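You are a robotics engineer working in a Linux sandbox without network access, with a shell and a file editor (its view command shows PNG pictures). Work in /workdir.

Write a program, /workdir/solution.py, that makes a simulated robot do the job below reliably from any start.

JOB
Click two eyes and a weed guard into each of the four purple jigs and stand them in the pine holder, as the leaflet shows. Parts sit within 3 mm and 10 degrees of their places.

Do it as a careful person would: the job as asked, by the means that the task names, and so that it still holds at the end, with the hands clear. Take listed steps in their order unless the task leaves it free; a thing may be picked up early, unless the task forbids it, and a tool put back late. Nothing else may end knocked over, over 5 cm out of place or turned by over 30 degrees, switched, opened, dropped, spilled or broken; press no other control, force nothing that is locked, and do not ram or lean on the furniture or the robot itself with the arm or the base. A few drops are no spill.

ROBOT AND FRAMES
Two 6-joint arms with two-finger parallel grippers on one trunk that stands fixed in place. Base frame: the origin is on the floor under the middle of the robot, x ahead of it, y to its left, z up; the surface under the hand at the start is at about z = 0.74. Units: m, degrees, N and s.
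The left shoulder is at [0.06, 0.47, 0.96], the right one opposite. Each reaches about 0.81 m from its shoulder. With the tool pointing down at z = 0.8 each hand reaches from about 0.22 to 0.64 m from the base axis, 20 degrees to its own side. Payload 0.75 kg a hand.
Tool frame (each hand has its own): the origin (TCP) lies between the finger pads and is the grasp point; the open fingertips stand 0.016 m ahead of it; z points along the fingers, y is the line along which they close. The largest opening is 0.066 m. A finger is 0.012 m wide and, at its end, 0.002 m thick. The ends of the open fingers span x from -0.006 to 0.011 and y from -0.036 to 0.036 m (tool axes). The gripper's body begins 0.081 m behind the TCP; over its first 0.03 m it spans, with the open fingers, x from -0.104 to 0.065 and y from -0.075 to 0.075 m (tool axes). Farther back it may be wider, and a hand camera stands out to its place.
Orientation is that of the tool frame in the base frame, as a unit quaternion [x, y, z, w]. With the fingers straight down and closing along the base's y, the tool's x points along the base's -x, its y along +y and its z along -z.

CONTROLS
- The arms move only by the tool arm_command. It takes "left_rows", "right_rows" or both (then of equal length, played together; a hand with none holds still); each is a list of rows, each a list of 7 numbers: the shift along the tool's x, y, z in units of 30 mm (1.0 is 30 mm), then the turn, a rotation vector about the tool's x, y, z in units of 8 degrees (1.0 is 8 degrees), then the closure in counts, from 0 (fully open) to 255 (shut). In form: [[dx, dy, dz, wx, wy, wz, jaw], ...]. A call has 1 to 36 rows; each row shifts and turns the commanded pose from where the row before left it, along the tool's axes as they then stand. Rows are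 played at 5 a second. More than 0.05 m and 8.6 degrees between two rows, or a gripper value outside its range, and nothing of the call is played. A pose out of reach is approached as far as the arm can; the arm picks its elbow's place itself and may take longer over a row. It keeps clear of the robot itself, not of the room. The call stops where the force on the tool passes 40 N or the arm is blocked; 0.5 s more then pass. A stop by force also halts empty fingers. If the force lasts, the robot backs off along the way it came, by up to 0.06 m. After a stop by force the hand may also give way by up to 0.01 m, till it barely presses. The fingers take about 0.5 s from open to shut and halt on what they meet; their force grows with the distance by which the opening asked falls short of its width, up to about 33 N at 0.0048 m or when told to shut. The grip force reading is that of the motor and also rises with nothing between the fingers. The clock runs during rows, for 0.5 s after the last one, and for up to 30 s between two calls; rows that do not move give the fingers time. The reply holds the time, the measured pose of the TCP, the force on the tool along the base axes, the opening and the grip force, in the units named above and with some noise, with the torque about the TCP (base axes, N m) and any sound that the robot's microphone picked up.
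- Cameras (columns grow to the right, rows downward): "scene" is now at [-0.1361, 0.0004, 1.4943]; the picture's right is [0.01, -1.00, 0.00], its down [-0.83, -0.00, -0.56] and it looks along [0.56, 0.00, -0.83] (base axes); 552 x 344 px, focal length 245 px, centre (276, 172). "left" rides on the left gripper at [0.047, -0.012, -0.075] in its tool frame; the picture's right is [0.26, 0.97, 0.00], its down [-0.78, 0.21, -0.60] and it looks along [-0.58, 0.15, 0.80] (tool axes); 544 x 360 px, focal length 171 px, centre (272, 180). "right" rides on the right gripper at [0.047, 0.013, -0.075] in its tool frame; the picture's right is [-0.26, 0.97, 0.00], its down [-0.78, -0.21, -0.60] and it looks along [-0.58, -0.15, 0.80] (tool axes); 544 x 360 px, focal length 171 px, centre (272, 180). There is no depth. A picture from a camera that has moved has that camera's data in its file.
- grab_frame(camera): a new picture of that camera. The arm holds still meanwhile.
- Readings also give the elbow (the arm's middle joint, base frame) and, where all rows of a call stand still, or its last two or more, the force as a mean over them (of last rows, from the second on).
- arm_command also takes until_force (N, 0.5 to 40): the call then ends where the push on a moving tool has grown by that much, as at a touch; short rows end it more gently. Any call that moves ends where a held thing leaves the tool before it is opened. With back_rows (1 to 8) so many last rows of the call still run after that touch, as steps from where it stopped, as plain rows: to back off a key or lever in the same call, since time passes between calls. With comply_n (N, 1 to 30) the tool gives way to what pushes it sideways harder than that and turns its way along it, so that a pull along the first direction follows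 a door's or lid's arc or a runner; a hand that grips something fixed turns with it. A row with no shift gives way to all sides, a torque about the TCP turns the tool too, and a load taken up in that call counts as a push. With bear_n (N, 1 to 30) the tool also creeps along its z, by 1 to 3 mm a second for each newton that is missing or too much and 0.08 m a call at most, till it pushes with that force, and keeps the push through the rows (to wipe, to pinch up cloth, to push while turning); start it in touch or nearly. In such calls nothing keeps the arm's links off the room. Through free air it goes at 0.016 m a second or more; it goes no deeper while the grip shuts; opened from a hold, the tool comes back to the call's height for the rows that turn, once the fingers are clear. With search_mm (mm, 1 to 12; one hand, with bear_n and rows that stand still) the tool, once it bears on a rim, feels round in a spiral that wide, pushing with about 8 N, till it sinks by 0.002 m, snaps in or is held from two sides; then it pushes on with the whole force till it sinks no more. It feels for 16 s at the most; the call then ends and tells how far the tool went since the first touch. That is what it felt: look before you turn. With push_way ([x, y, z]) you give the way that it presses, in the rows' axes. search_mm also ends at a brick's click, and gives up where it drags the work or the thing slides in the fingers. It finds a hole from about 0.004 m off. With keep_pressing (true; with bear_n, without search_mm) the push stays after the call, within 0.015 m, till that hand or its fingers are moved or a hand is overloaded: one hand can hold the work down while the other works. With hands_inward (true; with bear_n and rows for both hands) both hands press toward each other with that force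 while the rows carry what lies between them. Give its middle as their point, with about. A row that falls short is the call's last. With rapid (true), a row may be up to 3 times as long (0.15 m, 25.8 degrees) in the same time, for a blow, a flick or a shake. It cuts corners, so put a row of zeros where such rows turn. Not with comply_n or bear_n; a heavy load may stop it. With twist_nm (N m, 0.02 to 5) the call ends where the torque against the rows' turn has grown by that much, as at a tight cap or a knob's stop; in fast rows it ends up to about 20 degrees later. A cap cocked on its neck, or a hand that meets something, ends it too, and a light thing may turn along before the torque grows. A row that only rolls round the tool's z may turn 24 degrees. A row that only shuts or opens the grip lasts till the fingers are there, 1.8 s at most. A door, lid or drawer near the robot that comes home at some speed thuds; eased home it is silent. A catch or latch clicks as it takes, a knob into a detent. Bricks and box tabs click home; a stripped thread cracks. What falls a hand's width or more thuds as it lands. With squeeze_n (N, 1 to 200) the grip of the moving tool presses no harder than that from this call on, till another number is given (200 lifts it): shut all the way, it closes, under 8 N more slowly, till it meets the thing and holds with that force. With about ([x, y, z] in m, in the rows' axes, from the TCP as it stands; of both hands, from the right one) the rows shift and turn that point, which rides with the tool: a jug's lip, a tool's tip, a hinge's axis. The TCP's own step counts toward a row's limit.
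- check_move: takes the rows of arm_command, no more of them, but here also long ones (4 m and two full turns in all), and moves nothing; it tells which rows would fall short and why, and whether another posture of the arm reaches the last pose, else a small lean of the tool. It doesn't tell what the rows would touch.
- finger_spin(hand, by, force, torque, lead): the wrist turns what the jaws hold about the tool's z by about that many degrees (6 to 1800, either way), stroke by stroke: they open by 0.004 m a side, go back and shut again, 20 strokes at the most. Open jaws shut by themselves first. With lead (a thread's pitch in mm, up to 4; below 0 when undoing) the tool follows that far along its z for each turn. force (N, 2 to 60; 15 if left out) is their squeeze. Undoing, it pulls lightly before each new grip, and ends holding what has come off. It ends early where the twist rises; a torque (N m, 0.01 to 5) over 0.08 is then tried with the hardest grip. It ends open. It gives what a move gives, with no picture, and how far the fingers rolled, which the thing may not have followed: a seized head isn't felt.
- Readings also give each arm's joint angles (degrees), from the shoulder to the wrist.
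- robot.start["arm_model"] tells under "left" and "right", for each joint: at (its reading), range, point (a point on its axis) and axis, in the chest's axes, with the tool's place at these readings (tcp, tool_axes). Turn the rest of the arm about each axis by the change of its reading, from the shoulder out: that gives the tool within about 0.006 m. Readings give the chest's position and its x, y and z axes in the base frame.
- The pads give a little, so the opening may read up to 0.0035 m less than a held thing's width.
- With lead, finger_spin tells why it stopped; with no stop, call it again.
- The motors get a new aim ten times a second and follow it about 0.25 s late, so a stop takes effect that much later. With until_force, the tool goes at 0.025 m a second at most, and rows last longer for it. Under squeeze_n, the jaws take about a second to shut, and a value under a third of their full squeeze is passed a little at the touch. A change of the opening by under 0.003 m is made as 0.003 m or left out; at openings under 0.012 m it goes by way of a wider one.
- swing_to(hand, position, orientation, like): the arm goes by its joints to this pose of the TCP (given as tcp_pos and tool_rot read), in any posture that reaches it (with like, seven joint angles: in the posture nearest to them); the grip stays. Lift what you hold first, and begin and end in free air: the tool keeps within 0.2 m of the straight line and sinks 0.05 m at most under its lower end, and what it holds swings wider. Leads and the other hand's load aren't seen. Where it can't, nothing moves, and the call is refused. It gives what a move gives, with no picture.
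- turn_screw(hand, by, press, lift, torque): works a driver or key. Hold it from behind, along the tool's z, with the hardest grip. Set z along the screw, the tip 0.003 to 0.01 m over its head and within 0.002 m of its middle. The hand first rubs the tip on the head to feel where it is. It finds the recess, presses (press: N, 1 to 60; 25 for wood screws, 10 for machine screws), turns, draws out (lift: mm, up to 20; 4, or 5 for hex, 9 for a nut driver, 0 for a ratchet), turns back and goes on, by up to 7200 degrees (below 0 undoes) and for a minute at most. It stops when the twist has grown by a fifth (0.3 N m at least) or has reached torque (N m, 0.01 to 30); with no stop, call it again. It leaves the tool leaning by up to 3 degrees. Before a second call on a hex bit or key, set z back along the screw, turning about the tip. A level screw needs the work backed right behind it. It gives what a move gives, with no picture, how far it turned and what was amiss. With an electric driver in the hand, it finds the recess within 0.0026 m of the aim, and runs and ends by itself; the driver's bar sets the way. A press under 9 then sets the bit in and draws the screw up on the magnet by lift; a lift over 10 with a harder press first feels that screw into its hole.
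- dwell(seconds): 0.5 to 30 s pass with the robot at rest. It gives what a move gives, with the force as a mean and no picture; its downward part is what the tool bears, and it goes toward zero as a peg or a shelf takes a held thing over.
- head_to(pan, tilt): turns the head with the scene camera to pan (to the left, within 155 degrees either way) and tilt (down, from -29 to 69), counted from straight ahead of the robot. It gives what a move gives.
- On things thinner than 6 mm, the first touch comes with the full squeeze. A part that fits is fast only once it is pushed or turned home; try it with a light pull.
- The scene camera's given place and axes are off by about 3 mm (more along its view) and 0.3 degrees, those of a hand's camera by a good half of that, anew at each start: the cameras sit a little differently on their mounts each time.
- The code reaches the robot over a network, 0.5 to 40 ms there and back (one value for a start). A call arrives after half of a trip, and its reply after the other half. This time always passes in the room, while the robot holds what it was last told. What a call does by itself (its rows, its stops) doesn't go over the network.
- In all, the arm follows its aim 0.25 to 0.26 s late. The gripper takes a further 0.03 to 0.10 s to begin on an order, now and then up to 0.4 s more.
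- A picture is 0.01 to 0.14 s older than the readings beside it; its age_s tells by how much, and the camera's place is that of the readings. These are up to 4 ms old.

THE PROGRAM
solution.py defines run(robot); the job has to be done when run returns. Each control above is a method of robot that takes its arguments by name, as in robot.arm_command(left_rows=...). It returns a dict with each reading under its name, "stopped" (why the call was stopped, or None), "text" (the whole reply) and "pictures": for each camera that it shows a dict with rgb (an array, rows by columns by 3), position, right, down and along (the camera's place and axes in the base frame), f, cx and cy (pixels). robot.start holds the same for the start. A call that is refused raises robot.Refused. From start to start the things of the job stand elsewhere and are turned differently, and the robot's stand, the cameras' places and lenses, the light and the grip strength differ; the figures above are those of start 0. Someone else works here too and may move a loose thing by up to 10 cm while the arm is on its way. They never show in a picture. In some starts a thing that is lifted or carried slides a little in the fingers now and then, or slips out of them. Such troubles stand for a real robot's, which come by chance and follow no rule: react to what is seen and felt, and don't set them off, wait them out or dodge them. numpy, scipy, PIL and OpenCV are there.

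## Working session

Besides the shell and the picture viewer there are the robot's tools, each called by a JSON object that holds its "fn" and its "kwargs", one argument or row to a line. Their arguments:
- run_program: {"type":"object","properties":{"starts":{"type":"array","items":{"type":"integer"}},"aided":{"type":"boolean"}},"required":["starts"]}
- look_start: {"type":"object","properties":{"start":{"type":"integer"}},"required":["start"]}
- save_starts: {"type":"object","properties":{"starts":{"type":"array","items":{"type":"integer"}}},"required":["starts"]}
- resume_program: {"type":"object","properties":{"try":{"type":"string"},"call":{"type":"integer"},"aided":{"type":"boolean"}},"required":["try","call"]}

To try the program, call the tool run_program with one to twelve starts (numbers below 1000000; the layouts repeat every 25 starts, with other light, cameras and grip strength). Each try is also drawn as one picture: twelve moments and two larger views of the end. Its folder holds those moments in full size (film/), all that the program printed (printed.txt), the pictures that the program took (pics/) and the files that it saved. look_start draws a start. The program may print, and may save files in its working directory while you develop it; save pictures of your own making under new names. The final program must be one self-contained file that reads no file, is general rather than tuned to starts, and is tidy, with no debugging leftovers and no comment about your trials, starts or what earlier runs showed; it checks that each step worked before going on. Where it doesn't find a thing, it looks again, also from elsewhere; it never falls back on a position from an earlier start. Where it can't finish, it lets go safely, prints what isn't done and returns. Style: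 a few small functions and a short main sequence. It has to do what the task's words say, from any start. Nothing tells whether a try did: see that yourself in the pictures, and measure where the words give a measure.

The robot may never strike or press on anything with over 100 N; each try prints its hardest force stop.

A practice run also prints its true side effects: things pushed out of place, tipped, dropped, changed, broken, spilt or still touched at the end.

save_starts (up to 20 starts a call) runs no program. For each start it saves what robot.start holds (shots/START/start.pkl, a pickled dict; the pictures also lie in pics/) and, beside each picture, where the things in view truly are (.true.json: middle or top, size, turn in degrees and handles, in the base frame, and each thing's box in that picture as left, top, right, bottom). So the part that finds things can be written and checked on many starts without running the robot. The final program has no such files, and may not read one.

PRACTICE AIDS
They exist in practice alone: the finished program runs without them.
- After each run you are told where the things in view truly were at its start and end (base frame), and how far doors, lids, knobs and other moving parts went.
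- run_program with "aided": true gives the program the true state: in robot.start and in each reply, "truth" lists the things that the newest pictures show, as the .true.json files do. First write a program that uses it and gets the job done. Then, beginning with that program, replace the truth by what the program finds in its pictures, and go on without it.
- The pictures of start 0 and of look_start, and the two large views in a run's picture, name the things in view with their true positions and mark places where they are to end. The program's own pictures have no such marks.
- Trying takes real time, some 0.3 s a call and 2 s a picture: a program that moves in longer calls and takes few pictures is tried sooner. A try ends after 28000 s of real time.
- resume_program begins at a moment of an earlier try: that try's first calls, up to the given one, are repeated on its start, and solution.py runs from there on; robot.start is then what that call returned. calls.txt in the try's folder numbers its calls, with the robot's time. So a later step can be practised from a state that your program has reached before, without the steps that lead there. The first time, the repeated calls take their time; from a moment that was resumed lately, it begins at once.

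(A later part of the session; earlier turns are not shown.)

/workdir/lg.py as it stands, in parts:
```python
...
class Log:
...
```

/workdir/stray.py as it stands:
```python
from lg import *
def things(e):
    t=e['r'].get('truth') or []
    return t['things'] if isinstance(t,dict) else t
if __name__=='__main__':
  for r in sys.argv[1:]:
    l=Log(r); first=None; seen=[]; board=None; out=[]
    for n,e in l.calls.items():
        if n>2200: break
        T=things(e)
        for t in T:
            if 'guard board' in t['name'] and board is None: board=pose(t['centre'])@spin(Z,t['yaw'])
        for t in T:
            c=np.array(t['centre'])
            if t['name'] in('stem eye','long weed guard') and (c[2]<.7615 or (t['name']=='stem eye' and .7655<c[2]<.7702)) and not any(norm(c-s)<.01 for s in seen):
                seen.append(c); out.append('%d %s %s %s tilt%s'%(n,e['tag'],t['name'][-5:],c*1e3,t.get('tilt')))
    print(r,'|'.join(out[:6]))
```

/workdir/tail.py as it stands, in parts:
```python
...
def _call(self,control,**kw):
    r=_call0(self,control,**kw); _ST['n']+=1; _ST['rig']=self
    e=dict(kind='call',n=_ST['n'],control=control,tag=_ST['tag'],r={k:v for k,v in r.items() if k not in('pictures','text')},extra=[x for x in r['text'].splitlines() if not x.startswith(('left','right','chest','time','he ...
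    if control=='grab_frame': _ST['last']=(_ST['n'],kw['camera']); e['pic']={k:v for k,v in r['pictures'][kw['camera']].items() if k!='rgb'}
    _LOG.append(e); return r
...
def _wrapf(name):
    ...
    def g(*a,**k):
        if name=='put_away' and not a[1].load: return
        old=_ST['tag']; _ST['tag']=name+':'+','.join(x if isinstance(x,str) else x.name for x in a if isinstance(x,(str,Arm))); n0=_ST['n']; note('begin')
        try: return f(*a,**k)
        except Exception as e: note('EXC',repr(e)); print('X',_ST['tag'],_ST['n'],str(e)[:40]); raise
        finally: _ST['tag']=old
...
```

```bash
cd /workdir; sed -i "s/ print('X',_ST\['tag'\],_ST\['n'\],str(e)\[:40\]);//" tail.py; cat > sr.py <<'E'
# compact summary of retrieval steps
from lg import *
from stray import things
def loose(e):
    return [t for t in things(e) if t['name'] in('stem eye','long weed guard') and (t['tilt']>15 or t['centre'][2]<.76) and t['centre'][2]<.777]
def sr(run,a=0,b=1e9):
    l=Log(run); out=[]; last=''
    for e in l.log:
        if not a<=e['n']<=b: continue
        if e['kind']=='call':
            for t in loose(e)[:1]:
                s='{%s %d %d %d t%d}'%(t['name'][-1],*np.round(np.array(t['centre'])*1e3),t['tilt'])
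                if s!=last and out and e['control']=='grab_frame' and 'scene' in l.files[e['n']]: out[-1].append(s); last=s
            x=' '.join(e['extra'])
            if out and ('stopped' in x or 'thud' in x): out[-1].append('!'+('F' if 'force' in x else 'thud' if 'thud' in x else 'stop')+str(e['n']))
        elif e['kind']=='note':
            t=e['text']
            if t=='begin': out.append([str(e['n']),e['tag'].replace('fetch_stray:','').replace('right','R').replace('left','L')])
            elif not out or t.startswith(('align','way')): pass
            elif t.startswith('speck'):
                if float(t.split()[1])>.55: out[-1].append(t[8:].replace('. ',' ').replace('.]',']').replace('  ',' ').replace('[ ','['))
            elif t.startswith('push'): out[-1].append('p'+t.split()[2])
            else: out[-1].append(t.replace('EXC Trouble','').replace('EXC ','').replace('. ',' ').replace('  ',' ')[:42])
    for o in out: print(' '.join(o))
    return l
if __name__=='__main__':
    for r in sys.argv[1:]:
        r=r.split(':'); print('==',r[0]); sr(r[0],*map(int,r[1:]))
E
python sr.py 032_start105:0:64 032_start105:149:200 032_start106:0:330 032_start107:0:50 032_start107:131:330 032_start108 | cut -c1-330
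```

```text
== 032_start105
5 fetch_part:R,eye width 11.50 !thud28 LOST right eye {e 574 12 746 t90}
32 R,eye 70 [578 10 744] ('the loose eye is not in sight')
42 R,eye 75 [583 17 744] 65 [580 -0 744] OutOfReach('no posture reaches there')
51 L,eye ('the loose eye is not in sight')
58 R,eye 81 [581 26 744] 76 [575 -6 744] OutOfReach('no posture reaches there')
== 032_start105
149 fetch_part:R,guard width 4.70 !thud171 LOST right guard {e 574 12 746 t90}
175 R,guard 71 [503 -82 744] 68 [481 -86 744] 63 [443 -93 744] 76 [588 -69 744] 63 [549 -217 756] 66 [591 -108 756] 73 [738 -98 744] 66 [756 -47 744] 62 [550 -188 756] OutOfReach('no posture reaches there')
184 R,guard 61 [370 -98 744] 66 [482 -131 756] 73 [472 -80 744] 59 [494 -191 756] 80 [595 -101 756] 80 [609 -64 744] 66 [540 -141 768] 59 [596 -130 756] 60 [497 -203 756] 59 [751 -93 744] 57 [740 -130 744] 58 [551 -179 756] 58 [558 -219 756] ('there is no room for the fingers')
193 R,guard 70 [477 -134 756] 68 [475 -86 744] 69 [586 -71 756] 84 [586 -101 768] 82 [599 -198 756] 56 [480 -130 756] 69 [596 -104 756] 59 [497 -79 744] 56 [596 -69 756] 78 [602 -178 756] OutOfReach('no posture reaches there')
== 032_start106
5 fetch_part:R,eye width 11.60 !thud24 LOST right eye {e 424 -65 745 t180}
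28 R,eye 76 [424 -61 744] 78 [424 -63 744] 75 [520 -216 756] grip [174 148 30.] 95.70 77 [421 -68 744] ground 1.63 there [ 0.2 -0.4 0.1] width 11.60
52 put_away:R
52 lay_down:R lay [ 488 -510 747.] [-39 -91 -14.] 0.00 {e 493 -503 744 t49}
61 R,eye 81 [495 -504 744] ('the loose eye is not in sight')
70 R,eye 80 [492 -502 744] 83 [494 -504 744] grip [51 20 31.] 109.14 84 [496 -503 744] ground 2.96 there [-1 -0.9 -0.6] width 11.60
91 put_away:R p0.56 p0.36
121 fetch_part:R,guard width 4.60 !thud140 LOST right guard {d 712 -67 743 t90}
144 R,guard 82 [582 -181 756] 83 [512 -187 744] 77 [471 -258 756] 74 [479 -336 756] 64 [528 -243 756] 57 [325 -123 744] 67 [531 -288 756] 62 [535 -330 756] 70 [518 -183 744] grip [90 68 22.] -3.84 62 [516 -186 744] 60 [443 -192 744] 62 [455 -191 744] 57 [578 -182 744] ('the hand does not get to its mark')
177 R,guard 61 [446 -255 756] 59 [392 -198 744] 57 [456 -296 756] 60 [429 -195 744] 58 [506 -178 744] 57 [565 -165 744] 78 [556 -205 756] 60 [503 -249 756] 58 [557 -205 768] grip [93 84 9.] 4.56 71 [444 -255 756] 70 [499 -239 756] 67 [453 -288 756] 56 [558 -205 768] ground 12.93 61 [511 -279 756] 57 [413 -277 756] there [-54.6 -
215 R,guard 70 [434 -241 744] 67 [490 -227 744] 68 [559 -213 744] 62 [507 -292 756] 67 [562 -243 768] 57 [518 -329 756] 83 [471 -377 756] 63 [515 -326 756] 57 [510 -221 744] 58 [575 -206 744] 66 [447 -237 744] 60 [593 -315 756] grip [88 48 41.] -0.33 57 [523 -364 756] 58 [591 -380 756] 65 [584 -350 756] 60 [451 -289 756] ('the l
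241 R,guard 62 [646 -325 744] 75 [466 -359 756] 78 [574 -330 756] 62 [350 -554 744] 58 [468 -362 756] 81 [370 -552 744] 67 [458 -325 756] 68 [553 -234 768] 67 [565 -290 756] 68 [490 -272 756] grip [ 90 100 10.] -2.19 61 [553 -256 756] 68 [568 -320 756] 57 [446 -284 756] 63 [488 -268 756] 57 [561 -277 756] 60 [557 -259 756] ('the
267 R,guard 73 [427 -590 744] 64 [362 -547 744] 76 [483 -215 756] 77 [531 -296 756] 66 [378 -236 744] 69 [392 -260 744] 82 [584 -262 756] 73 [490 -233 756] 67 [432 -184 744] 67 [410 -197 744] 75 [506 -260 756] 78 [527 -295 756] grip [84 72 12.] 0.17 63 [562 -229 756] ('the loose guard is not in sight')
287 R,guard 66 [442 -246 756] 66 [462 -281 756] 72 [558 -183 756] 68 [611 -250 756] 68 [535 -165 768] 65 [534 -288 756] 70 [588 -145 744] 63 [440 -246 756] 63 [617 -269 756] 61 [558 -194 756] 67 [535 -166 768] 65 [534 -292 756] 66 [576 -128 744] 65 [584 -225 756] grip [90 76 14.] 8.10 78 [442 -254 756] 68 [489 -221 756] 56 [510 
322 R,guard 67 [446 -229 756] 65 [580 -187 756] 71 [497 -317 756] 68 [501 -211 756] 67 [543 -159 768] 68 [522 -249 756] 71 [636 -274 756] 63 [522 -251 756] 78 [500 -321 756] 62 [545 -159 768] 57 [625 -71 768] 59 [541 -116 744] grip [89 80 10.] 7.46 69 [450 -241 756] 76 [550 -155 756] 62 [581 -94 744] 71 [592 -133 744]
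== 032_start107
5 fetch_part:R,eye width 11.50 !thud21 LOST right eye {e 539 158 745 t180}
25 R,eye ('the loose eye is not in sight')
32 R,eye 73 [494 -191 756] 68 [449 -235 756] grip [47 28 19.] -3.83 ('the loose eye is not in sight')
43 R,eye ('the loose eye is not in sight')
50 R,eye
== 032_start107
131 fetch_part:R,guard width 4.70 !thud152 LOST right guard {e 539 158 745 t180}
156 R,guard 80 [602 -31 768] 83 [562 -159 744] 63 [335 -194 744] 81 [417 -168 744] 79 [599 -31 768] 82 [565 -161 744] 60 [480 -7 768] OutOfReach('no posture reaches there')
165 R,guard 75 [601 -31 768] 80 [562 -158 756] 82 [527 -159 744] 65 [503 -228 756] 70 [507 -267 756] 75 [564 -248 756] 56 [589 -155 744] 59 [505 -231 756] grip [99 96 5.] -3.86 57 [507 -222 756] 60 [510 -260 756] 64 [569 -188 768] ('the loose guard is not in sight')
179 R,guard 72 [457 -274 756] 82 [450 -214 756] 60 [513 -271 756] 73 [566 -195 768] 63 [508 -222 756] 71 [562 -222 756] 68 [448 -214 768] 70 [453 -232 756] 82 [569 -259 756] 64 [498 -224 756] 64 [494 -198 756] 71 [503 -271 756] grip [90 84 6.] -0.46 79 [463 -300 756] 58 [571 -190 768] 56 [506 -302 756] 65 [417 -246 756] ground -
237 R,guard 70 [464 -334 756] 60 [519 -330 756] 66 [518 -308 756] 70 [594 -291 756] 60 [459 -303 756] 71 [456 -262 756] 69 [452 -221 756] 64 [514 -300 756] 62 [510 -261 756] 65 [507 -227 756] 66 [587 -248 756] 73 [590 -291 756] 72 [592 -319 756] grip [92 92 0.] -3.61 62 [515 -302 756] 56 [591 -286 756] ground 8.90 there [ 82.4 -
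266 R,guard 61 [449 -254 756] 80 [533 -596 744] 65 [501 -237 756] 84 [551 -209 756] 78 [562 -257 756] 60 [569 -198 756] 66 [535 -167 756] 57 [595 -133 744] grip [92 88 4.] -2.81 62 [420 -164 756] 76 [434 -214 756] 64 [563 -198 756] 65 [421 -172 756] 62 [430 -207 756] ground 0.99 there [-0.7 1.9 0 ] ground -3.93 ('the loose guard
324 R,guard 76 [429 -150 756] 77 [430 -91 744] 78 [439 -190 756] 66 [485 -147 756] 58 [548 -105 756] 73 [572 -181 756] 65 [448 -230 756] ('there is no room for the fingers')
== 032_start108
5 fetch_part:R,eye width 11.40 !thud25 LOST right eye {e 510 -64 745 t180}
29 R,eye 81 [512 -72 744] 79 [509 -64 744] grip [175 164 16.] 2.81 83 [512 -72 744] ('the loose eye is not in sight')
48 R,eye 75 [507 -68 744] 74 [504 -67 744] 56 [416 -181 756] grip [176 148 36.] 13.62 81 [507 -48 744] ground 6.64 there [ 3.2 -3.2 2.6] ground -0.65 there [0.3 1.1 0.2] width 11.40
78 put_away:R
78 lay_down:R lay [ 412 -378 747.] [-76 64 -13.] 0.21 {e 415 -374 746 t90}
86 R,eye 65 [414 -383 744] 63 [414 -380 744] grip [91 60 31.] 28.16 57 [417 -358 744] ground 1.93 there [ 0.3 0.6 -0.1] width 11.40
112 put_away:R
112 lay_down:R lay [ 476 -398 747.] [-37 -60 71.] 0.00 {e 471 -399 744 t49}
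121 R,eye 81 [471 -412 744] 84 [469 -408 744] grip [50 20 30.] 64.74 80 [458 -399 744] ground -2.84 there [-0.5 1.9 -0.1] width 11.40
146 put_away:R p0.74 p0.35
164 fetch_part:R,guard width 4.50
184 put_away:R p1.83 p1.51
212 fetch_part:R,eye width 11.40 !thud229 LOST right eye {e 576 -133 746 t90}
233 L,eye ('the loose eye is not in sight')
240 R,eye ('the loose eye is not in sight')
247 L,eye ('the loose eye is not in sight')
254 R,eye 64 [585 -128 744] 64 [582 -120 744] grip [84 96 12.] -3.10 76 [582 -130 744] ground 1.62 there [-5.6 0.7 0.9] ground -0.03 there [-2.1 1.5 0.4] width 11.40
290 put_away:R
290 lay_down:R lay [ 404 -358 747.] [-39 63 67.] 0.00 {e 413 -352 744 t49}
299 R,eye 80 [416 -362 744] 83 [413 -360 744] grip [56 28 28.] 15.90 83 [424 -354 744] ground 3.67 there [ 0.1 -1.8 0.2] width 11.20
325 put_away:R p6.65 p5.99 p5.51 p5.17 p6.45 p6.30 p6.40 p4.90 p5.60 p4.87 p5.67 p5.65 p6.04 p5.89 p6.20 p5.89 p0.94 p0.04
```

```bash
cd /workdir && ls && wc -l src/*.py && cat mk.py
```

```text
arm.py
build.py
bun.py
dev.py
e1.py
ed.py
ex.py
fake.py
jm.py
lay2.py
lg.py
mk.py
mont.py
old
pics
plt.py
pp.py
runs
sh.py
shots
sm.py
solution.py
sr.py
src
start0
stray.py
t1.py
t2.py
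t3.py
t4.py
t5.py
tail.py
trk.py
vis.py
  112 src/a_geo.py
  197 src/b_arm.py
  134 src/c_shapes.py
  221 src/d_vis.py
   54 src/e_survey.py
  128 src/f_rig.py
  721 src/g_skills.py
  150 src/z_main.py
 1717 total
import glob,sys
s=''.join(open(f).read() for f in sorted(glob.glob('/workdir/src/[a-y]_*.py')))
main=open(sys.argv[1] if len(sys.argv)>1 and sys.argv[1]!='final' else '/workdir/src/z_main.py').read()
if 'final' in sys.argv:
    import re
    s=re.sub(r'^ *note\(.*\n','',s+main,flags=re.M)
else: s+=main+open('/workdir/tail.py').read()
compile(s,'solution.py','exec'); open('/workdir/solution.py','w').write(s); print(len(s.splitlines()),'lines')
```

```bash
cd /workdir && cat src/a_geo.py src/b_arm.py
```

```text
"""Clicks two eyes and a weed guard into each of four jigs and stands them in the holder.

The left hand holds a jig in the air while the right hand presses the parts in. The arms are
soft and read their pose only roughly, so every approach is steered by the hand's own camera.
Poses are 4x4 matrices in metres; shapes and grips are written in millimetres.
"""
from collections import namedtuple
from contextlib import suppress
from functools import cache, partial
from itertools import islice, permutations, product

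import cv2
import numpy as np
from numpy.linalg import inv, norm, solve
from scipy.spatial.distance import cdist
from scipy.spatial.transform import Rotation

MM = 1e-3
X, Y, Z = np.eye(3)
rad = np.radians


class Trouble(Exception):
    """A step did not work."""


class OutOfReach(Trouble):
    """No posture of the arm does what is asked."""


class Stuck(Trouble):
    """The job cannot go on."""


class Missed(Trouble):
    """The fingers did not close on what they should have."""


# ---------------------------------------------------------------- geometry

def unit(v):
    return v / (norm(v, axis=-1, keepdims=True) + 1e-12)


def turn(axis, angle):
    """Rotation matrices about an axis, for one angle or an array of them."""
    K, angle = np.cross(np.eye(3), axis), np.asarray(angle)[..., None, None]
    return np.eye(3) + np.sin(angle) * K + (1 - np.cos(angle)) * K @ K


def pose(place=(0, 0, 0), axes=np.eye(3)):
    place = np.asarray(place, float)
    T = np.zeros(np.broadcast_shapes(place.shape[:-1], axes.shape[:-2]) + (4, 4))
    T[..., :3, :3], T[..., :3, 3], T[..., 3, 3] = axes, place, 1
    return T


def shift(x=0, y=0, z=0):
    return pose(np.array([x, y, z]) * MM)


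def spin(axis, degrees):
    return pose(axes=turn(axis, rad(degrees)))


def facing(z, x):
    """The orientation with this z axis whose x axis is as near as possible to x."""
    z = unit(z)
    y = unit(np.cross(z, x))
    return pose(axes=np.stack([np.cross(y, z), y, z], -1))


def apply(T, points):
    return points @ np.swapaxes(T[..., :3, :3], -1, -2) + T[..., None, :3, 3]


def gap(A, B):
    """Shift and rotation vector that lead from pose A to pose B."""
    twist = Rotation.from_matrix(B[..., :3, :3] @ A[:3, :3].T).as_rotvec()
    return np.concatenate([B[..., :3, 3] - A[:3, 3], twist], -1)


def step(A, d):
    return pose(A[:3, 3] + d[..., :3], Rotation.from_rotvec(d[..., 3:]).as_matrix() @ A[:3, :3])


def line(A, B, metres, degrees):
    """Evenly spaced poses from A (left out) to B, no farther apart than given."""
    d = gap(A, B)
    count = int(max(norm(d[:3]) / metres, norm(d[3:]) / rad(degrees))) + 1
    return step(A, np.outer(np.arange(1, count + 1) / count, d))


def off(A, B):
    """How far two poses are apart, in millimetres and degrees."""
    d = gap(A, B)
    return norm(d[:3]) / MM, np.degrees(norm(d[3:]))


def balls(T, table):
    """Rows of x, y, z and radius in millimetres, placed at T, in metres."""
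    centres = apply(T, table[:, :3] * MM)
    radii = np.broadcast_to(table[:, 3:] * MM, centres.shape[:-1] + (1,))
    return np.concatenate([centres, radii], -1)


def distance(a, b):
    """The least gap between two sets of balls."""
    a, b = a.reshape(-1, 4), b.reshape(-1, 4)
    return (cdist(a[:, :3], b[:, :3]) - a[:, 3:] - b[:, 3]).min(initial=1.0)


# ---------------------------------------------------------------- arms

UPPER_ARM, FOREARM, HAND = np.array([0.05955, 0, 0.3]), 0.3, 0.1997
FLANGE = np.array([[0, 0, 1], [0, 1, 0], [-1, 0, 0]])
HARD_LIMITS = rad([[-120, -100, 12, -174, 5, -174], [120, 69, 175, 174, 120, 174]])
EASY_LIMITS = rad([[-100, -60, 24, -162, 10, -162], [100, 68, 145, 162, 104, 162]])
REST, TUCKED = rad([[0, 20, 85, 0, 70, 0], [0, -5, 100, 0, 75, 0]])
GRIPPER = np.array([[x, y, -99, 19] for x in (-12, 10) for y in (-60, -30, 0, 30, 60)]
                   + [[-82, 0, -105, 31], [-48, 0, -115, 25], [50, 0, -90, 21],
                      [0, 0, -135, 38], [0, 0, -170, 33], [0, 0, -205, 40]])
FINGER_BALLS = np.array([[3, 2, 9, 6], [2, 6, -8, 12], [0, 14, -30, 19], [0, 18, -60, 24]])
READING_NOISE = np.diag(np.repeat([2e-4, rad(0.2)], 3) ** 2)
FRICTION_NOISE = np.diag(np.tile(rad([0.03, 0.2, 0.1, 0.05, 0.05, 0.05]), 2) ** 2)
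STOP_NOISE = np.diag(rad([0.08, 0.1, 0.1, 0.15, 0.15, 0.15]) ** 2)


def hand_balls(opening):
    finger = FINGER_BALLS + [0, opening / 2, 0, 0]
    return np.vstack([GRIPPER, finger, finger * [1, -1, 1, 1]])


def strain(q):
    """A cost that grows toward the joints' limits and the end of the reach, and is infinite beyond."""
    room = np.minimum(q - EASY_LIMITS[0], EASY_LIMITS[1] - q)
    cost = np.exp(-np.abs(room) / rad(18)).sum(-1) + 12 * np.maximum(q[..., 1] - rad(58), 0)
    return np.where((room > 0).all(-1), cost, np.inf)


class Arm:
    """One arm: its kinematics, and moves that make up for sag and joint friction.

    A Kalman filter follows the joints and, for each joint and direction, the further lead
    that the command needs over them.
    """

    def __init__(self, rig, name):
        self.rig, self.name = rig, name
        self.shoulder = np.array([0.06, 0.47 if name == "left" else -0.47, 0.96])
        self.jaw, self.load, self.engaged = 0.0, None, False
        self.mount = calibrate(rig.robot.start["pictures"][name], self.measured, self.opening)
        self.take_hold()
        self.in_the_open = self.q

    def take_hold(self):
        """Command the present pose outright, so that later rows start from a known aim."""
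        q = self.joints(self.measured)
        self.aim = q + self.sag(q)[0]
        T = self.links(self.aim)[2]
        self.rig.call("swing_to", hand=self.name, position=T[:3, 3].tolist(),
                      orientation=Rotation.from_matrix(T[:3, :3]).as_quat().tolist(),
                      like=self.rig.readings[self.name + "_joint angles"])
        self.q, self.lead = self.joints(self.measured), np.zeros((2, 6))
        self.spread = np.eye(18) * 1e-3 ** 2
        self.spread[6:, 6:] = FRICTION_NOISE

    @property
    def measured(self):
        read = self.rig.readings
        return pose(read[self.name + "_tcp_pos"],
                    Rotation.from_quat(read[self.name + "_tool_rot"]).as_matrix())

    @property
    def opening(self):
        return self.rig.readings[self.name + "_width"] / MM

    @property
    def has_lost_load(self):
        return self.load is not None and self.opening < self.load.grip.width / 2

    @property
    def has_slid(self):
        """Whether the load is no longer safely where it was gripped."""
        mm, degrees = off(shift(PAD_X, 0, 10), self.load.pose @ self.load.grip.pose @ shift(PAD_X, 0, 10))
        return mm > 4.5 or degrees > 15 or abs(self.opening - self.load.width) > 0.6

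    @property
    def needs_new_grip(self):
        return self.has_slid or self.load.attempts >= 2

    @property
    def tool(self):
        return self.links(self.q)[2]

    def links(self, q):
        """Elbow, wrist and tool pose at joint angles q."""
        q = np.moveaxis(q, -1, 0)
        elbow = self.shoulder + turn(Z, q[0]) @ turn(Y, q[1]) @ UPPER_ARM
        forearm = turn(Z, q[0]) @ turn(Y, q[1] + q[2] - np.pi / 2)
        wrist = elbow + FOREARM * forearm[..., 0]
        axes = forearm @ turn(X, q[3]) @ turn(Y, q[4]) @ turn(X, q[5]) @ FLANGE
        return elbow, wrist, pose(wrist + HAND * axes[..., 2], axes)

    def joints(self, T):
        """Joint angles for tool poses; the elbow comes out straight where they are too far."""
        w = T[..., :3, 3] - HAND * T[..., :3, 2] - self.shoulder
        upper, bend = norm(UPPER_ARM), np.arctan2(UPPER_ARM[0], UPPER_ARM[2])
        span = np.clip(norm(w, axis=-1), 0.05, upper + FOREARM - 1e-9)
        rise = np.arccos((upper ** 2 + span ** 2 - FOREARM ** 2) / (2 * upper * span))
        fold = np.arccos((span ** 2 - upper ** 2 - FOREARM ** 2) / (2 * upper * FOREARM))
        yaw = np.arctan2(w[..., 1], w[..., 0])
        lean = np.arctan2(norm(w[..., :2], axis=-1), w[..., 2]) - rise
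        M = turn(Y, np.pi / 2 - lean - fold) @ turn(Z, -yaw) @ T[..., :3, :3] @ FLANGE.T
        return np.stack([yaw, lean - bend, fold + bend, np.arctan2(M[..., 1, 0], -M[..., 2, 0]),
                         np.arccos(np.clip(M[..., 0, 0], -1, 1)),
                         np.arctan2(M[..., 0, 1], M[..., 0, 2])], -1)

    def jacobian(self, q):
        return gap(self.links(q)[2], self.links(q + 1e-6 * np.eye(6))[2]).T / 1e-6

    def body(self, q, load):
        """Balls that enclose the arm, and what it carries, at joint angles q."""
        elbow, wrist, tool = self.links(q)
        forearm = np.linspace(elbow, wrist, 7, axis=-2)
        pieces = [np.insert(forearm, 3, 0.035, -1), balls(tool, hand_balls(self.opening))]
        return np.concatenate(pieces + ([balls(tool @ load.pose, load.balls)] if load else []), -2)

    def sag(self, q):
        """How far the command must lie above the joints, and how far ahead to move them."""
        axes, J = self.links(q)[2][:3, :3], self.jacobian(q)
        at_wrist = J[2] - HAND * np.cross(J[3:].T, axes[:, 2])[:, 2]
        sag = (J[2] * [0, 0.65, 0.75, 2.14, 1, 0] + at_wrist * [0, 2, 0.31, 0, 0, 0]
               - np.cross(J[3:].T, axes[:, 0])[:, 2] * [0, 0, 0, 0.06, 0.16, 0.09])
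        sag[1] -= 0.27 * np.sin(q[1] + 0.19)
        return rad(sag), rad([0.16, 0.45 + 1.5 * abs(at_wrist[1]), 0.39, 0.13, 0.23, 0.14])

    def observe(self, looseness=0.0):
        self.spread[:6, :6] += looseness ** 2 * np.eye(6)
        H = np.hstack([self.jacobian(self.q), np.zeros((6, 12))])
        gain = self.spread @ H.T @ inv(H @ self.spread @ H.T + READING_NOISE)
        change = gain @ gap(self.tool, self.measured)
        self.q, self.lead = self.q + change[:6], self.lead + change[6:].reshape(2, 6)
        self.spread -= gain @ H @ self.spread

    def play(self, aims):
        rows, last = [], self.links(self.aim)[2]
        for aim in self.links(np.array(aims))[2]:
            for T in line(last, aim, 0.045, 8):
                d = gap(pose(), inv(last) @ T)
                rows.append([*(d[:3] / 0.03).tolist(), *(d[3:] / rad(8)).tolist(), self.jaw])
                last = T
        for first in range(0, len(rows), 36):
            reply = self.rig.call("arm_command", **{self.name + "_rows": rows[first:first + 36]})
            if reply["stopped"]:
                for arm in self.rig.arms:
                    arm.take_hold()
                raise Trouble(f"the {self.name} arm was stopped: {reply['stopped']}")
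        self.aim = aims[-1]
        if any(arm.has_lost_load for arm in self.rig.arms):
            raise Trouble("a thing has slipped out of the fingers")

    def follow(self, path, pressing=False):
        """Go through joint angles. While pressing, q stays the intended posture."""
        aims, way = [], np.zeros(6)
        for before, q in zip([self.q, *path], path):
            way = np.where(np.abs(q - before) > rad(0.015), np.sign(q - before), way)
            sag, friction = self.sag(q)
            slack = q + sag + self.lead.mean(0)
            aims.append(slack + way * (friction + (self.lead[0] - self.lead[1]) / 2))
        self.play(aims + [aims[-1]] * 2 + ([] if pressing else [slack]))
        self.spread[6:, 6:] += FRICTION_NOISE * min(1, 0.02 + np.abs(q - self.q).max())
        self.q, F = q, np.eye(18)
        for j in np.flatnonzero(way):
            F[j, j], F[j, j + (6 if way[j] > 0 else 12)] = 0, -1
        self.spread = F @ self.spread @ F.T
        self.spread[:6, :6] += STOP_NOISE
        if not pressing:
            self.observe()

    def move(self, T, pace=20, pressing=False):
        """Go straight to a tool pose, at pace millimetres a row."""
        path = self.joints(line(self.tool, T, pace * MM, 6))
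        jumps = np.abs(np.diff(np.vstack([self.q, path]), axis=0)).max() > 1
        if jumps or (path < HARD_LIMITS[0]).any() or (path > HARD_LIMITS[1]).any():
            raise OutOfReach(f"the {self.name} arm cannot reach that far")
        self.follow(path, pressing)

    def relax(self):
        """Stop pressing, without pulling: aim at the pose to which the arm has given way."""
        self.q = self.joints(self.measured)
        self.play([self.q + self.sag(self.q)[0] + self.lead.mean(0)] * 3)
        self.observe(0.02)

    def settle(self, T, within, tries=3):
        for _ in range(tries):
            self.move(T)
            if off(self.tool, T)[0] < within:
                break

    def grip(self, opening):
        self.jaw = float(np.clip(255 * (1 - opening / 66), 0, 255))
        self.play([self.aim] * 4)

    def look(self):
        picture = self.rig.call("grab_frame", camera=self.name)["pictures"][self.name]
        return View(picture, self.mount, fingers(self.opening))
```

```bash
cd /workdir && cat src/c_shapes.py src/d_vis.py
```

```text
# ---------------------------------------------------------------- shapes

# A part is the convex hull of a cloud. Its role: a "solid" is followed by its outline and hides
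# what lies behind it, a "mark" is only followed, a "screen" only hides, a "wire" is a thin line.
Part = namedtuple("Part", "cloud tint role")


def lathe(profile, count=28):
    a = np.linspace(0, 2 * np.pi, count, endpoint=False)
    return np.vstack([np.c_[r * np.cos(a), r * np.sin(a), np.full(count, z)]
                      for r, z in profile]) * MM


def slab(x0, x1, y0, y1, heights):
    corners = np.array([[x0, y0], [x1, y0], [x1, y1], [x0, y1]])
    rim = np.linspace(corners, np.roll(corners, -1, 0), 24).reshape(-1, 2)
    return np.vstack([np.insert(rim, 2, z, 1) for z in heights]) * MM


def paving(x0, x1, y0, y1, z):
    """Small balls that lie just under a level face."""
    xs, ys = (np.linspace(a + 2.5, b - 2.5, int((b - a) / 4)) for a, b in ((x0, x1), (y0, y1)))
    return np.array([[x, y, z - 2.5, 2.5] for x in xs for y in ys])


def placed(T, parts, role=None):
    return [Part(apply(T, p.cloud), p.tint, role or p.role) for p in parts
            if role is None or p.role in ("solid", "screen")]


FINGER = np.array([[13.7, 12.8, -10], [8.7, 0.3, 16.2], [-1.3, -0.1, 15.3], [-10.3, 2.4, -10]])
PAD_X, FINGERTIP = 3.7, 15.8


def fingers(opening):
    near, tip_near, tip_far, far = FINGER
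    heel = tip_far + 2.6 * (far - tip_far)
    blade = [tip_near, tip_far, tip_near + 2.6 * (near - tip_near), heel, heel + [0, 50, 0]]
    root = [[17, 6, -30], [17, 40, -30], [20, 40, -60], [-15, 40, -90], [-20, 4, -90], heel]
    return [Part((np.array(cloud) + [0, opening / 2, 0]) * [1, side, 1] * MM, "dark", "screen")
            for cloud in (blade, root) for side in (-1, 1)]


# Eyes and guards have their origin at the root of the stem, which points down their z axis.
STEM = 6
EYE = [Part(lathe([(6.25, 0), (6.4, 3.1), (3.03, 4.86)]), "gold", "solid"),
       Part(lathe([(3.03, 4.86), (1.8, 5.3)]), "hole", "mark")]
GUARD = [Part(lathe([(3.04, 0), (3.04, 2.2)], 16), "dark", "solid"),
         Part(lathe([(2.35, 2.2), (3.15, 48)], 12), "dark", "solid")]
STEM_CLOUD = lathe([(1.85, 0), (1.85, 1 - STEM), (1.15, -STEM)], 12)
LOOSE = {"eye": EYE + [Part(STEM_CLOUD, "steel", "solid")], "guard": GUARD + [Part(STEM_CLOUD, "dark", "solid")]}

# A jig has its origin between the eyes, x toward the hook and z up when it stands.
SEATS = {"left eye": shift(y=9.4) @ facing(Y, -X),
         "right eye": shift(y=-9.4) @ facing(-Y, -X),
         "guard": shift(13.6, 0, 10.1) @ spin(Y, 50)}
EYES = ("left eye", "right eye")
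JIG_BALLS = np.array([[-6, 0, 0, 15], [8, 0, 0, 15], [28, 0, -3, 6], [42, 0, -3, 4],
                      [56, 0, -3, 4], [70, 0, -3, 4], [81, 0, 2, 4], [86, 0, 11, 4],
                      [81, 0, 20, 4], [70, 0, 25, 4], [59, 0, 25, 4]])
EYE_BALLS = np.array([[0, 0, 0, 7]])
GUARD_BALLS = np.array([[0, 0, z, 5] for z in (8, 20, 32, 44)])
DONE_BALLS = np.vstack([JIG_BALLS, balls(SEATS["guard"], GUARD_BALLS) / MM])


def bare_jig():
    t = np.linspace(0, 2 * np.pi, 48, endpoint=False)[:, None]
    y = np.linspace(-9.4, 9.4, 11) + 0 * t
    c, s = np.sqrt(1 - (y / 12.71) ** 2) * [np.cos(t), np.sin(t)]
    head = np.stack([0.69 + 18.07 * c, y, np.maximum(12.28 * s * (1 + 0.09 * c) - 0.84, -10.98)], -1)
    axis = shift(z=-2.91) @ spin(Y, 90)
    bend = np.linspace(0, np.pi, 20)
    hook = np.c_[np.r_[np.linspace(38, 69, 13), 71.9 + 13.95 * np.sin(bend), 69, 66.5, 64],
                 np.zeros(36),
                 np.r_[np.full(13, -2.91), 11.04 - 13.95 * np.cos(bend), 25, 25, 25]]
    return [Part(head.reshape(-1, 3) * MM, "purple", "solid"),
            Part(apply(axis, lathe([(3.32, 14), (3.32, 27.45)], 16)), "purple", "solid"),
            Part(apply(axis, lathe([(3.59, 27.45), (1.73, 35.71)], 16)), "purple", "solid"),
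            Part(hook * MM, "dark", "wire"),
            Part(apply(shift(-12.39, 0, 10.97) @ spin(X, 90), lathe([(2.82, 0)], 14)), "dark", "wire")]


def jig_shape(fitted):
    parts = bare_jig()
    for name, seat in SEATS.items():
        socket = [Part(lathe([(2.5, -1.3) if name == "guard" else (2.07, 0)], 20), "hole", "mark")]
        parts += placed(seat, socket if name not in fitted else GUARD if name == "guard" else EYE)
    return parts


def shape_of(name, fitted):
    if name == "jig":
        return jig_shape(fitted)
    return EYE + [Part(STEM_CLOUD, "steel", "screen")] if name == "eye" else LOOSE[name]


# The parts board has its origin amid the eyes, at the height of the rails' tops.
BOARD_HEIGHT = 0.764
SPOTS = {"eye": [shift(x, y) for y in (60, 20, -20, -60) for x in (-27.5, 27.5)],
         "guard": [shift(97.5, y) for y in (66, 22, -22, -66)]}
BOARD_FACES = np.vstack([paving(-72.5, 147.5, -99.7, 99.7, -12.4),
                         *(paving(x - 4, x + 4, -76, 76, 0) for x in (-27.5, 27.5, 97.5))])


def board_shape(stock):
    parts = [Part(slab(-72.5, 147.5, -99.7, 99.7, (-24, -12.4)), "wood", "mark")]
    for name, shape in (("eye", EYE), ("guard", GUARD)):
        for k, spot in enumerate(SPOTS[name]):
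            parts += placed(spot, shape if k in stock[name] else [Part(lathe([(2.1, 0)], 12), "hole", "mark")])
    return parts


# The holder has its origin in the middle of its top. BERTHS are the poses of jigs standing in it.
HOLDER_HEIGHT = 0.764
POCKETS = (-105, -35, 35, 105)
BERTHS = [shift(x, -27.9, 7) @ spin(Z, 90) for x in POCKETS]
HOLDER_FACES = np.vstack([paving(-145, 145, -57.5, 57.5, z) for z in (0, -12)])
PIN_BALLS = np.array([[x + side, 26, 4, 4] for x in POCKETS for side in (-4.6, 4.6)])


def holder_shape():
    parts = [Part(slab(-145, 145, -57.5, 57.5, (-24, 0)), "wood", "mark")]
    for x in POCKETS:
        rim = np.vstack([slab(x - 11, x + 11, -42.7, -11.7, [0]),
                         slab(x - 9, x + 9, -44.7, -9.7, [0])])
        parts.append(Part(rim, "hole", "mark"))
        pin = [Part(lathe([(1.93, 0), (1.93, 5.7), (1, 7.7)], 12), "hole", "solid")]
        parts += placed(shift(x - 4.6, 26), pin) + placed(shift(x + 4.6, 26), pin)
    return parts


HOLDER = holder_shape()


# ---------------------------------------------------------------- vision

Edges = namedtuple("Edges", "points pixels normals tints")
Sighting = namedtuple("Sighting", "pose score")
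WIDE = 14, 10, 7, 5, 3, 2, 2


def clearest(sightings):
    return max(sightings, key=lambda seen: seen.score)


def unless_better(seen, others):
    """This sighting, unless one of the others is clearly better."""
    other = clearest(others)
    return other if other.score > seen.score + 0.1 else seen


def sample(image, uv):
    uv = np.asarray(uv, np.float32)
    return cv2.remap(image, uv[..., 0], uv[..., 1], cv2.INTER_CUBIC, borderMode=cv2.BORDER_REPLICATE)


def camera_pose(picture):
    return pose(picture["position"]) @ facing(np.array(picture["along"]), np.array(picture["right"]))


def outward(sides):
    return unit(sides[:, ::-1] * [1, -1])


class View:
    """A picture, with the camera's pose in the frame in which things are to be found."""

    def __init__(self, picture, mount, screens=()):
        self.mount, self.focal = mount, picture["f"]
        self.centre = np.array([picture["cx"], picture["cy"]]) - 0.5
        self.rgb = cv2.GaussianBlur(picture["rgb"].astype(np.float32), (0, 0), 0.6)
        self.size = np.array(self.rgb.shape[1::-1])
        r, g, b = np.moveaxis(self.rgb, 2, 0)
        self.tints = {"dark": -(r + g + b) / 3, "hole": -r, "gold": g - 1.5 * b, "steel": b,
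                      "purple": b + 0.3 * r - 1.4 * g, "wood": r - 1.1 * b}
        self.screens = [self.silhouette(part) for part in screens]

    def rays(self, points):
        return (points - self.mount[:3, 3]) @ self.mount[:3, :3]

    def project(self, rays):
        return rays[..., :2] / np.maximum(rays[..., 2:], 0.004) * self.focal + self.centre

    def pixels(self, points):
        return self.project(self.rays(points))

    def inside(self, uv, margin=3):
        return ((uv > margin) & (uv < self.size - 1 - margin)).all(-1)

    def silhouette(self, part):
        """A part's outline as corners and their pixels, a plane through it, and its tint."""
        rays = self.rays(part.cloud)
        uv = self.project(rays)
        order = cv2.convexHull(uv.astype(np.float32), returnPoints=False)[:, 0]
        nearness = 1 / np.maximum(rays[:, 2], 0.004)
        plane = np.linalg.lstsq(np.insert(uv, 2, 1, 1), nearness, rcond=None)[0]
        return part.cloud[order], uv[order], plane, part.tint

    def unhidden(self):
        """A mask of the pixels that are well clear of the screens."""
        mask = np.ones(self.rgb.shape[:2], np.float32)
        for screen in self.screens:
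            cv2.fillConvexPoly(mask, screen[1].astype(np.int32), 0)
        return cv2.erode(np.pad(mask[1:-1, 1:-1], 1), np.ones((7, 7)))

    def outline(self, part):
        """Points about 2.5 pixels apart along a part's outline, and the outward normals."""
        if part.role == "wire":
            ends = part.cloud
            return (ends[1:] + ends[:-1]) / 2, outward(np.diff(self.pixels(ends), axis=0))
        cloud = part.cloud[self.inside(self.pixels(part.cloud), -400) & (self.rays(part.cloud)[:, 2] > 0.01)]
        if len(cloud) < 3:
            return np.zeros((0, 3)), np.zeros((0, 2))
        corners, uv = self.silhouette(part._replace(cloud=cloud))[:2]
        sides = np.roll(uv, -1, 0) - uv
        ends = np.r_[0, np.cumsum(norm(sides, axis=1))]
        count = int(np.clip(ends[-1] / 2.5, 8, 140))
        index = np.interp((np.arange(count) + 0.5) / count * ends[-1], ends, np.arange(len(ends)))
        k = np.minimum(index.astype(int), len(uv) - 1)
        points = corners[k] + (index - k)[:, None] * (np.roll(corners, -1, 0) - corners)[k]
        return points, outward(sides[k])

    def edges(self, parts, T, hiding=True):
        """The points of the parts' outlines that this view should show with the thing at T."""
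        parts = placed(T, parts)
        found = [(k, *self.outline(part)) for k, part in enumerate(parts) if part.role != "screen"]
        owner = np.concatenate([np.full(len(points), k) for k, points, _ in found])
        points, normals = (np.vstack([f[i] for f in found]) for i in (1, 2))
        tints = np.array([part.tint for part in parts])[owner]
        uv, nearness = self.pixels(points), 1 / np.maximum(self.rays(points)[:, 2], 0.004)
        shown = self.inside(uv)
        screens = [(k, self.silhouette(part)) for k, part in enumerate(parts)
                   if part.role in ("solid", "screen")]
        for k, (_, polygon, plane, tint) in screens + [(-1, s) for s in self.screens if hiding]:
            out = outward(np.roll(polygon, -1, 0) - polygon)
            beside = (np.array([uv, uv + 2 * normals]) @ out.T - (polygon * out).sum(1)).max(-1)
            behind = (beside[0] < 2.2) & (nearness < uv @ plane[:2] + plane[2])
            shown &= (owner == k) | ~np.where(tints == tint, beside.min(0) < 0.3, behind)
        wires = np.array([part.role == "wire" for part in parts])[owner]
        return Edges(points[shown], uv[shown], normals[shown], np.where(wires, "wire", tints)[shown])

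    def measure(self, edges, reach):
        """How far along its normal each edge shows in the picture, and how strongly."""
        t = np.arange(-reach - 2, reach + 2.01, 0.25)
        response = np.zeros((len(edges.points), len(t) - 16))
        for tint in set(edges.tints):
            mine = edges.tints == tint
            across = edges.pixels[mine, None] + edges.normals[mine, None] * t[:, None]
            p = sample(self.tints["dark" if tint == "wire" else tint], across)
            response[mine] = (p[:, 8:-8] - np.maximum(p[:, :-16], p[:, 16:]) if tint == "wire"
                              else p[:, 4:-12] - p[:, 12:-4])
        peak = response.argmax(1)
        k = np.clip(peak, 1, response.shape[1] - 2)
        a, b, c = (response[np.arange(len(k)), k + i] for i in (-1, 0, 1))
        return t[k + 8] + 0.25 * np.clip((a - c) / (2 * (a - 2 * b + c) - 1e-9), -1, 1), b * (k == peak)

    def slopes(self, edges):
        """How far each edge moves along its normal when its point moves along x, y and z."""
        moved = self.pixels(edges.points + 1e-5 * np.eye(3)[:, None]) - edges.pixels
        return (moved * edges.normals).sum(-1).T / 1e-5

    def score(self, parts, T):
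        """The share of the outline that shows where it should."""
        edges = self.edges(parts, T)
        offset, strength = self.measure(edges, 2)
        return np.sum((np.abs(offset) < 0.9) & (strength > 8)) / (len(offset) + 5)

    def track(self, parts, T, mm, degrees, reaches=(5, 4, 3, 2, 2), prior=None):
        """Fit a pose to the edges near T; it is known beforehand to about mm and degrees."""
        prior = T if prior is None else prior
        trust = np.diag(np.r_[np.ones(3) * mm * MM, np.ones(3) * rad(degrees)] ** -2.0)
        for reach in reaches:
            edges = self.edges(parts, T)
            offset, strength = self.measure(edges, reach)
            G = self.slopes(edges)
            J, d = np.hstack([G, np.cross(edges.points - T[:3, 3], G)]), np.zeros(6)
            for width in np.array([0.75, 0.5, 0.25]) * reach:
                w = 6 * np.clip(strength / 6 - 1, 0, 1) / (1 + ((offset - J @ d) / width) ** 2) ** 2
                d = solve(J.T @ (J * w[:, None]) + trust, J.T @ (w * offset) + trust @ gap(T, prior))
            T = step(T, d)
        return Sighting(T, self.score(parts, T))

    def regain(self, parts, T, pivot):
        """Look more widely for a thing that may have turned about a point."""
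        turns = [pose(pivot) @ spin(axis, degrees) @ pose(-pivot)
                 for axis in (X, Y, Z) for degrees in (-22, -10, 10, 22)]
        return clearest(self.track(parts, guess, 3, 6, (10, 8, 6, 4, 3, 2, 2)) for guess in [T, *(turns @ T)])

    def search(self, parts, guesses):
        """Find a thing from rough guesses; the search widens if it does not show clearly."""
        seen = self.sweep(parts, guesses, 14)
        if seen.score < 0.8:
            seen = unless_better(seen, [self.sweep(parts, guesses, 24)])
            seen = unless_better(seen, [self.track(parts, seen.pose @ spin(axis, degrees), 20, 6, WIDE)
                                        for axis in (X, Y, Z) for degrees in (-7, 7)])
        return seen

    def sweep(self, parts, guesses, degrees):
        """The best fit from guesses that may be off by so many degrees as the camera sees it."""
        grid = rad(np.arange(-degrees, degrees + 0.1, 0.7))
        tilts = Rotation.from_rotvec([[a, b, 0] for a in grid for b in grid]).as_matrix()
        falls = {name: -np.stack(np.gradient(cv2.GaussianBlur(image, (0, 0), 1.6))[::-1], -1)
                 * self.unhidden()[..., None] for name, image in self.tints.items()}
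        found = []
        for guess in guesses:
            edges, votes = self.edges(parts, guess, hiding=False), np.zeros(len(tilts))
            for tint in set(edges.tints) - {"wire"}:
                mine = edges.tints == tint
                uv = self.project(self.rays(edges.points[mine]) @ tilts.transpose(0, 2, 1))
                fall = (sample(falls[tint], uv) * edges.normals[mine]).sum(-1)
                votes += np.clip(fall / 12, 0, 1).sum(1)
            best = votes.argmax()
            T = self.mount @ pose(axes=tilts[best]) @ inv(self.mount) @ guess
            found.append((votes[best] / (len(edges.points) + 5), T, guess))
        found.sort(key=lambda f: -f[0])
        return clearest(self.track(parts, T, 20, 6, (8, 6, 5, 4, 3, 2, 2), guess) for _, T, guess in found[:6])


def specks(view, name, known):
    """Sight lines to the plainest gold or black specks, apart from the known balls and the jigs."""
    r, g, b = np.moveaxis(view.rgb + 15, 2, 0)
    mask = view.unhidden() * (cv2.dilate((b + 0.3 * r) / g, np.ones((15, 15))) < 1.75)
    for ray, radius in zip(view.rays(known[:, :3]), known[:, 3]):
        if ray[2] > 0.02:
            cv2.circle(mask, view.project(ray).astype(int).tolist(), int(view.focal * radius * norm(ray) / ray[2] ** 2 + 4), 0, -1)
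    shade = np.log(g / b if name == "eye" else 1 / g)
    contrast = cv2.morphologyEx(shade, cv2.MORPH_TOPHAT, np.ones((23, 23)))
    mass = np.clip(contrast - 0.15, 0, 1) * np.clip(shade - np.percentile(shade[mask > 0], 30) - 0.2, 0, 0.6) * mask
    mass = cv2.GaussianBlur(mass, (0, 0), 4 if name == "eye" else 10)
    v, u = np.nonzero((mass == cv2.dilate(mass, np.ones((15, 15)))) & (mass > 0.002))
    uv = np.c_[u, v][np.argsort(-mass[v, u])[:15]]
    return unit(np.insert(uv - view.centre, 2, view.focal, 1) @ view.mount[:3, :3].T)


def calibrate(picture, tool, opening):
    """The hand camera's pose on the tool, refined by where it sees the fingers' edges."""
    view = View(picture, inv(tool) @ camera_pose(picture))
    stretches = np.linspace(-0.1, 0.92, 14), np.linspace(0.25, 0.75, 5), np.linspace(0.1, 1.6, 14)
    points, ways = [], []
    for side in (-1, 1):
        corners = (FINGER + [0, opening / 2, 0]) * [1, side, 1] * MM
        for a, b, t in zip(corners, corners[1:], stretches):
            points += list(a + t[:, None] * (b - a))
            ways += [side * 1e-4 * unit(a - b)] * len(t)
    points = np.array(points)
    for reach in (9, 7, 5, 3, 2, 2):
        uv = view.pixels(points)
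        edges = Edges(points, uv, outward(view.pixels(points + ways) - uv), np.full(len(uv), "dark"))
        offset, strength = view.measure(edges, reach)
        offset, J = offset + 0.2, -view.slopes(edges)
        w = 16 * (strength > 10) / (1 + (5 * offset / reach) ** 2)
        view.mount[:3, 3] += solve(J.T @ (J * w[:, None]) + np.eye(3) / 0.002 ** 2, J.T @ (w * offset))
    return view.mount
```

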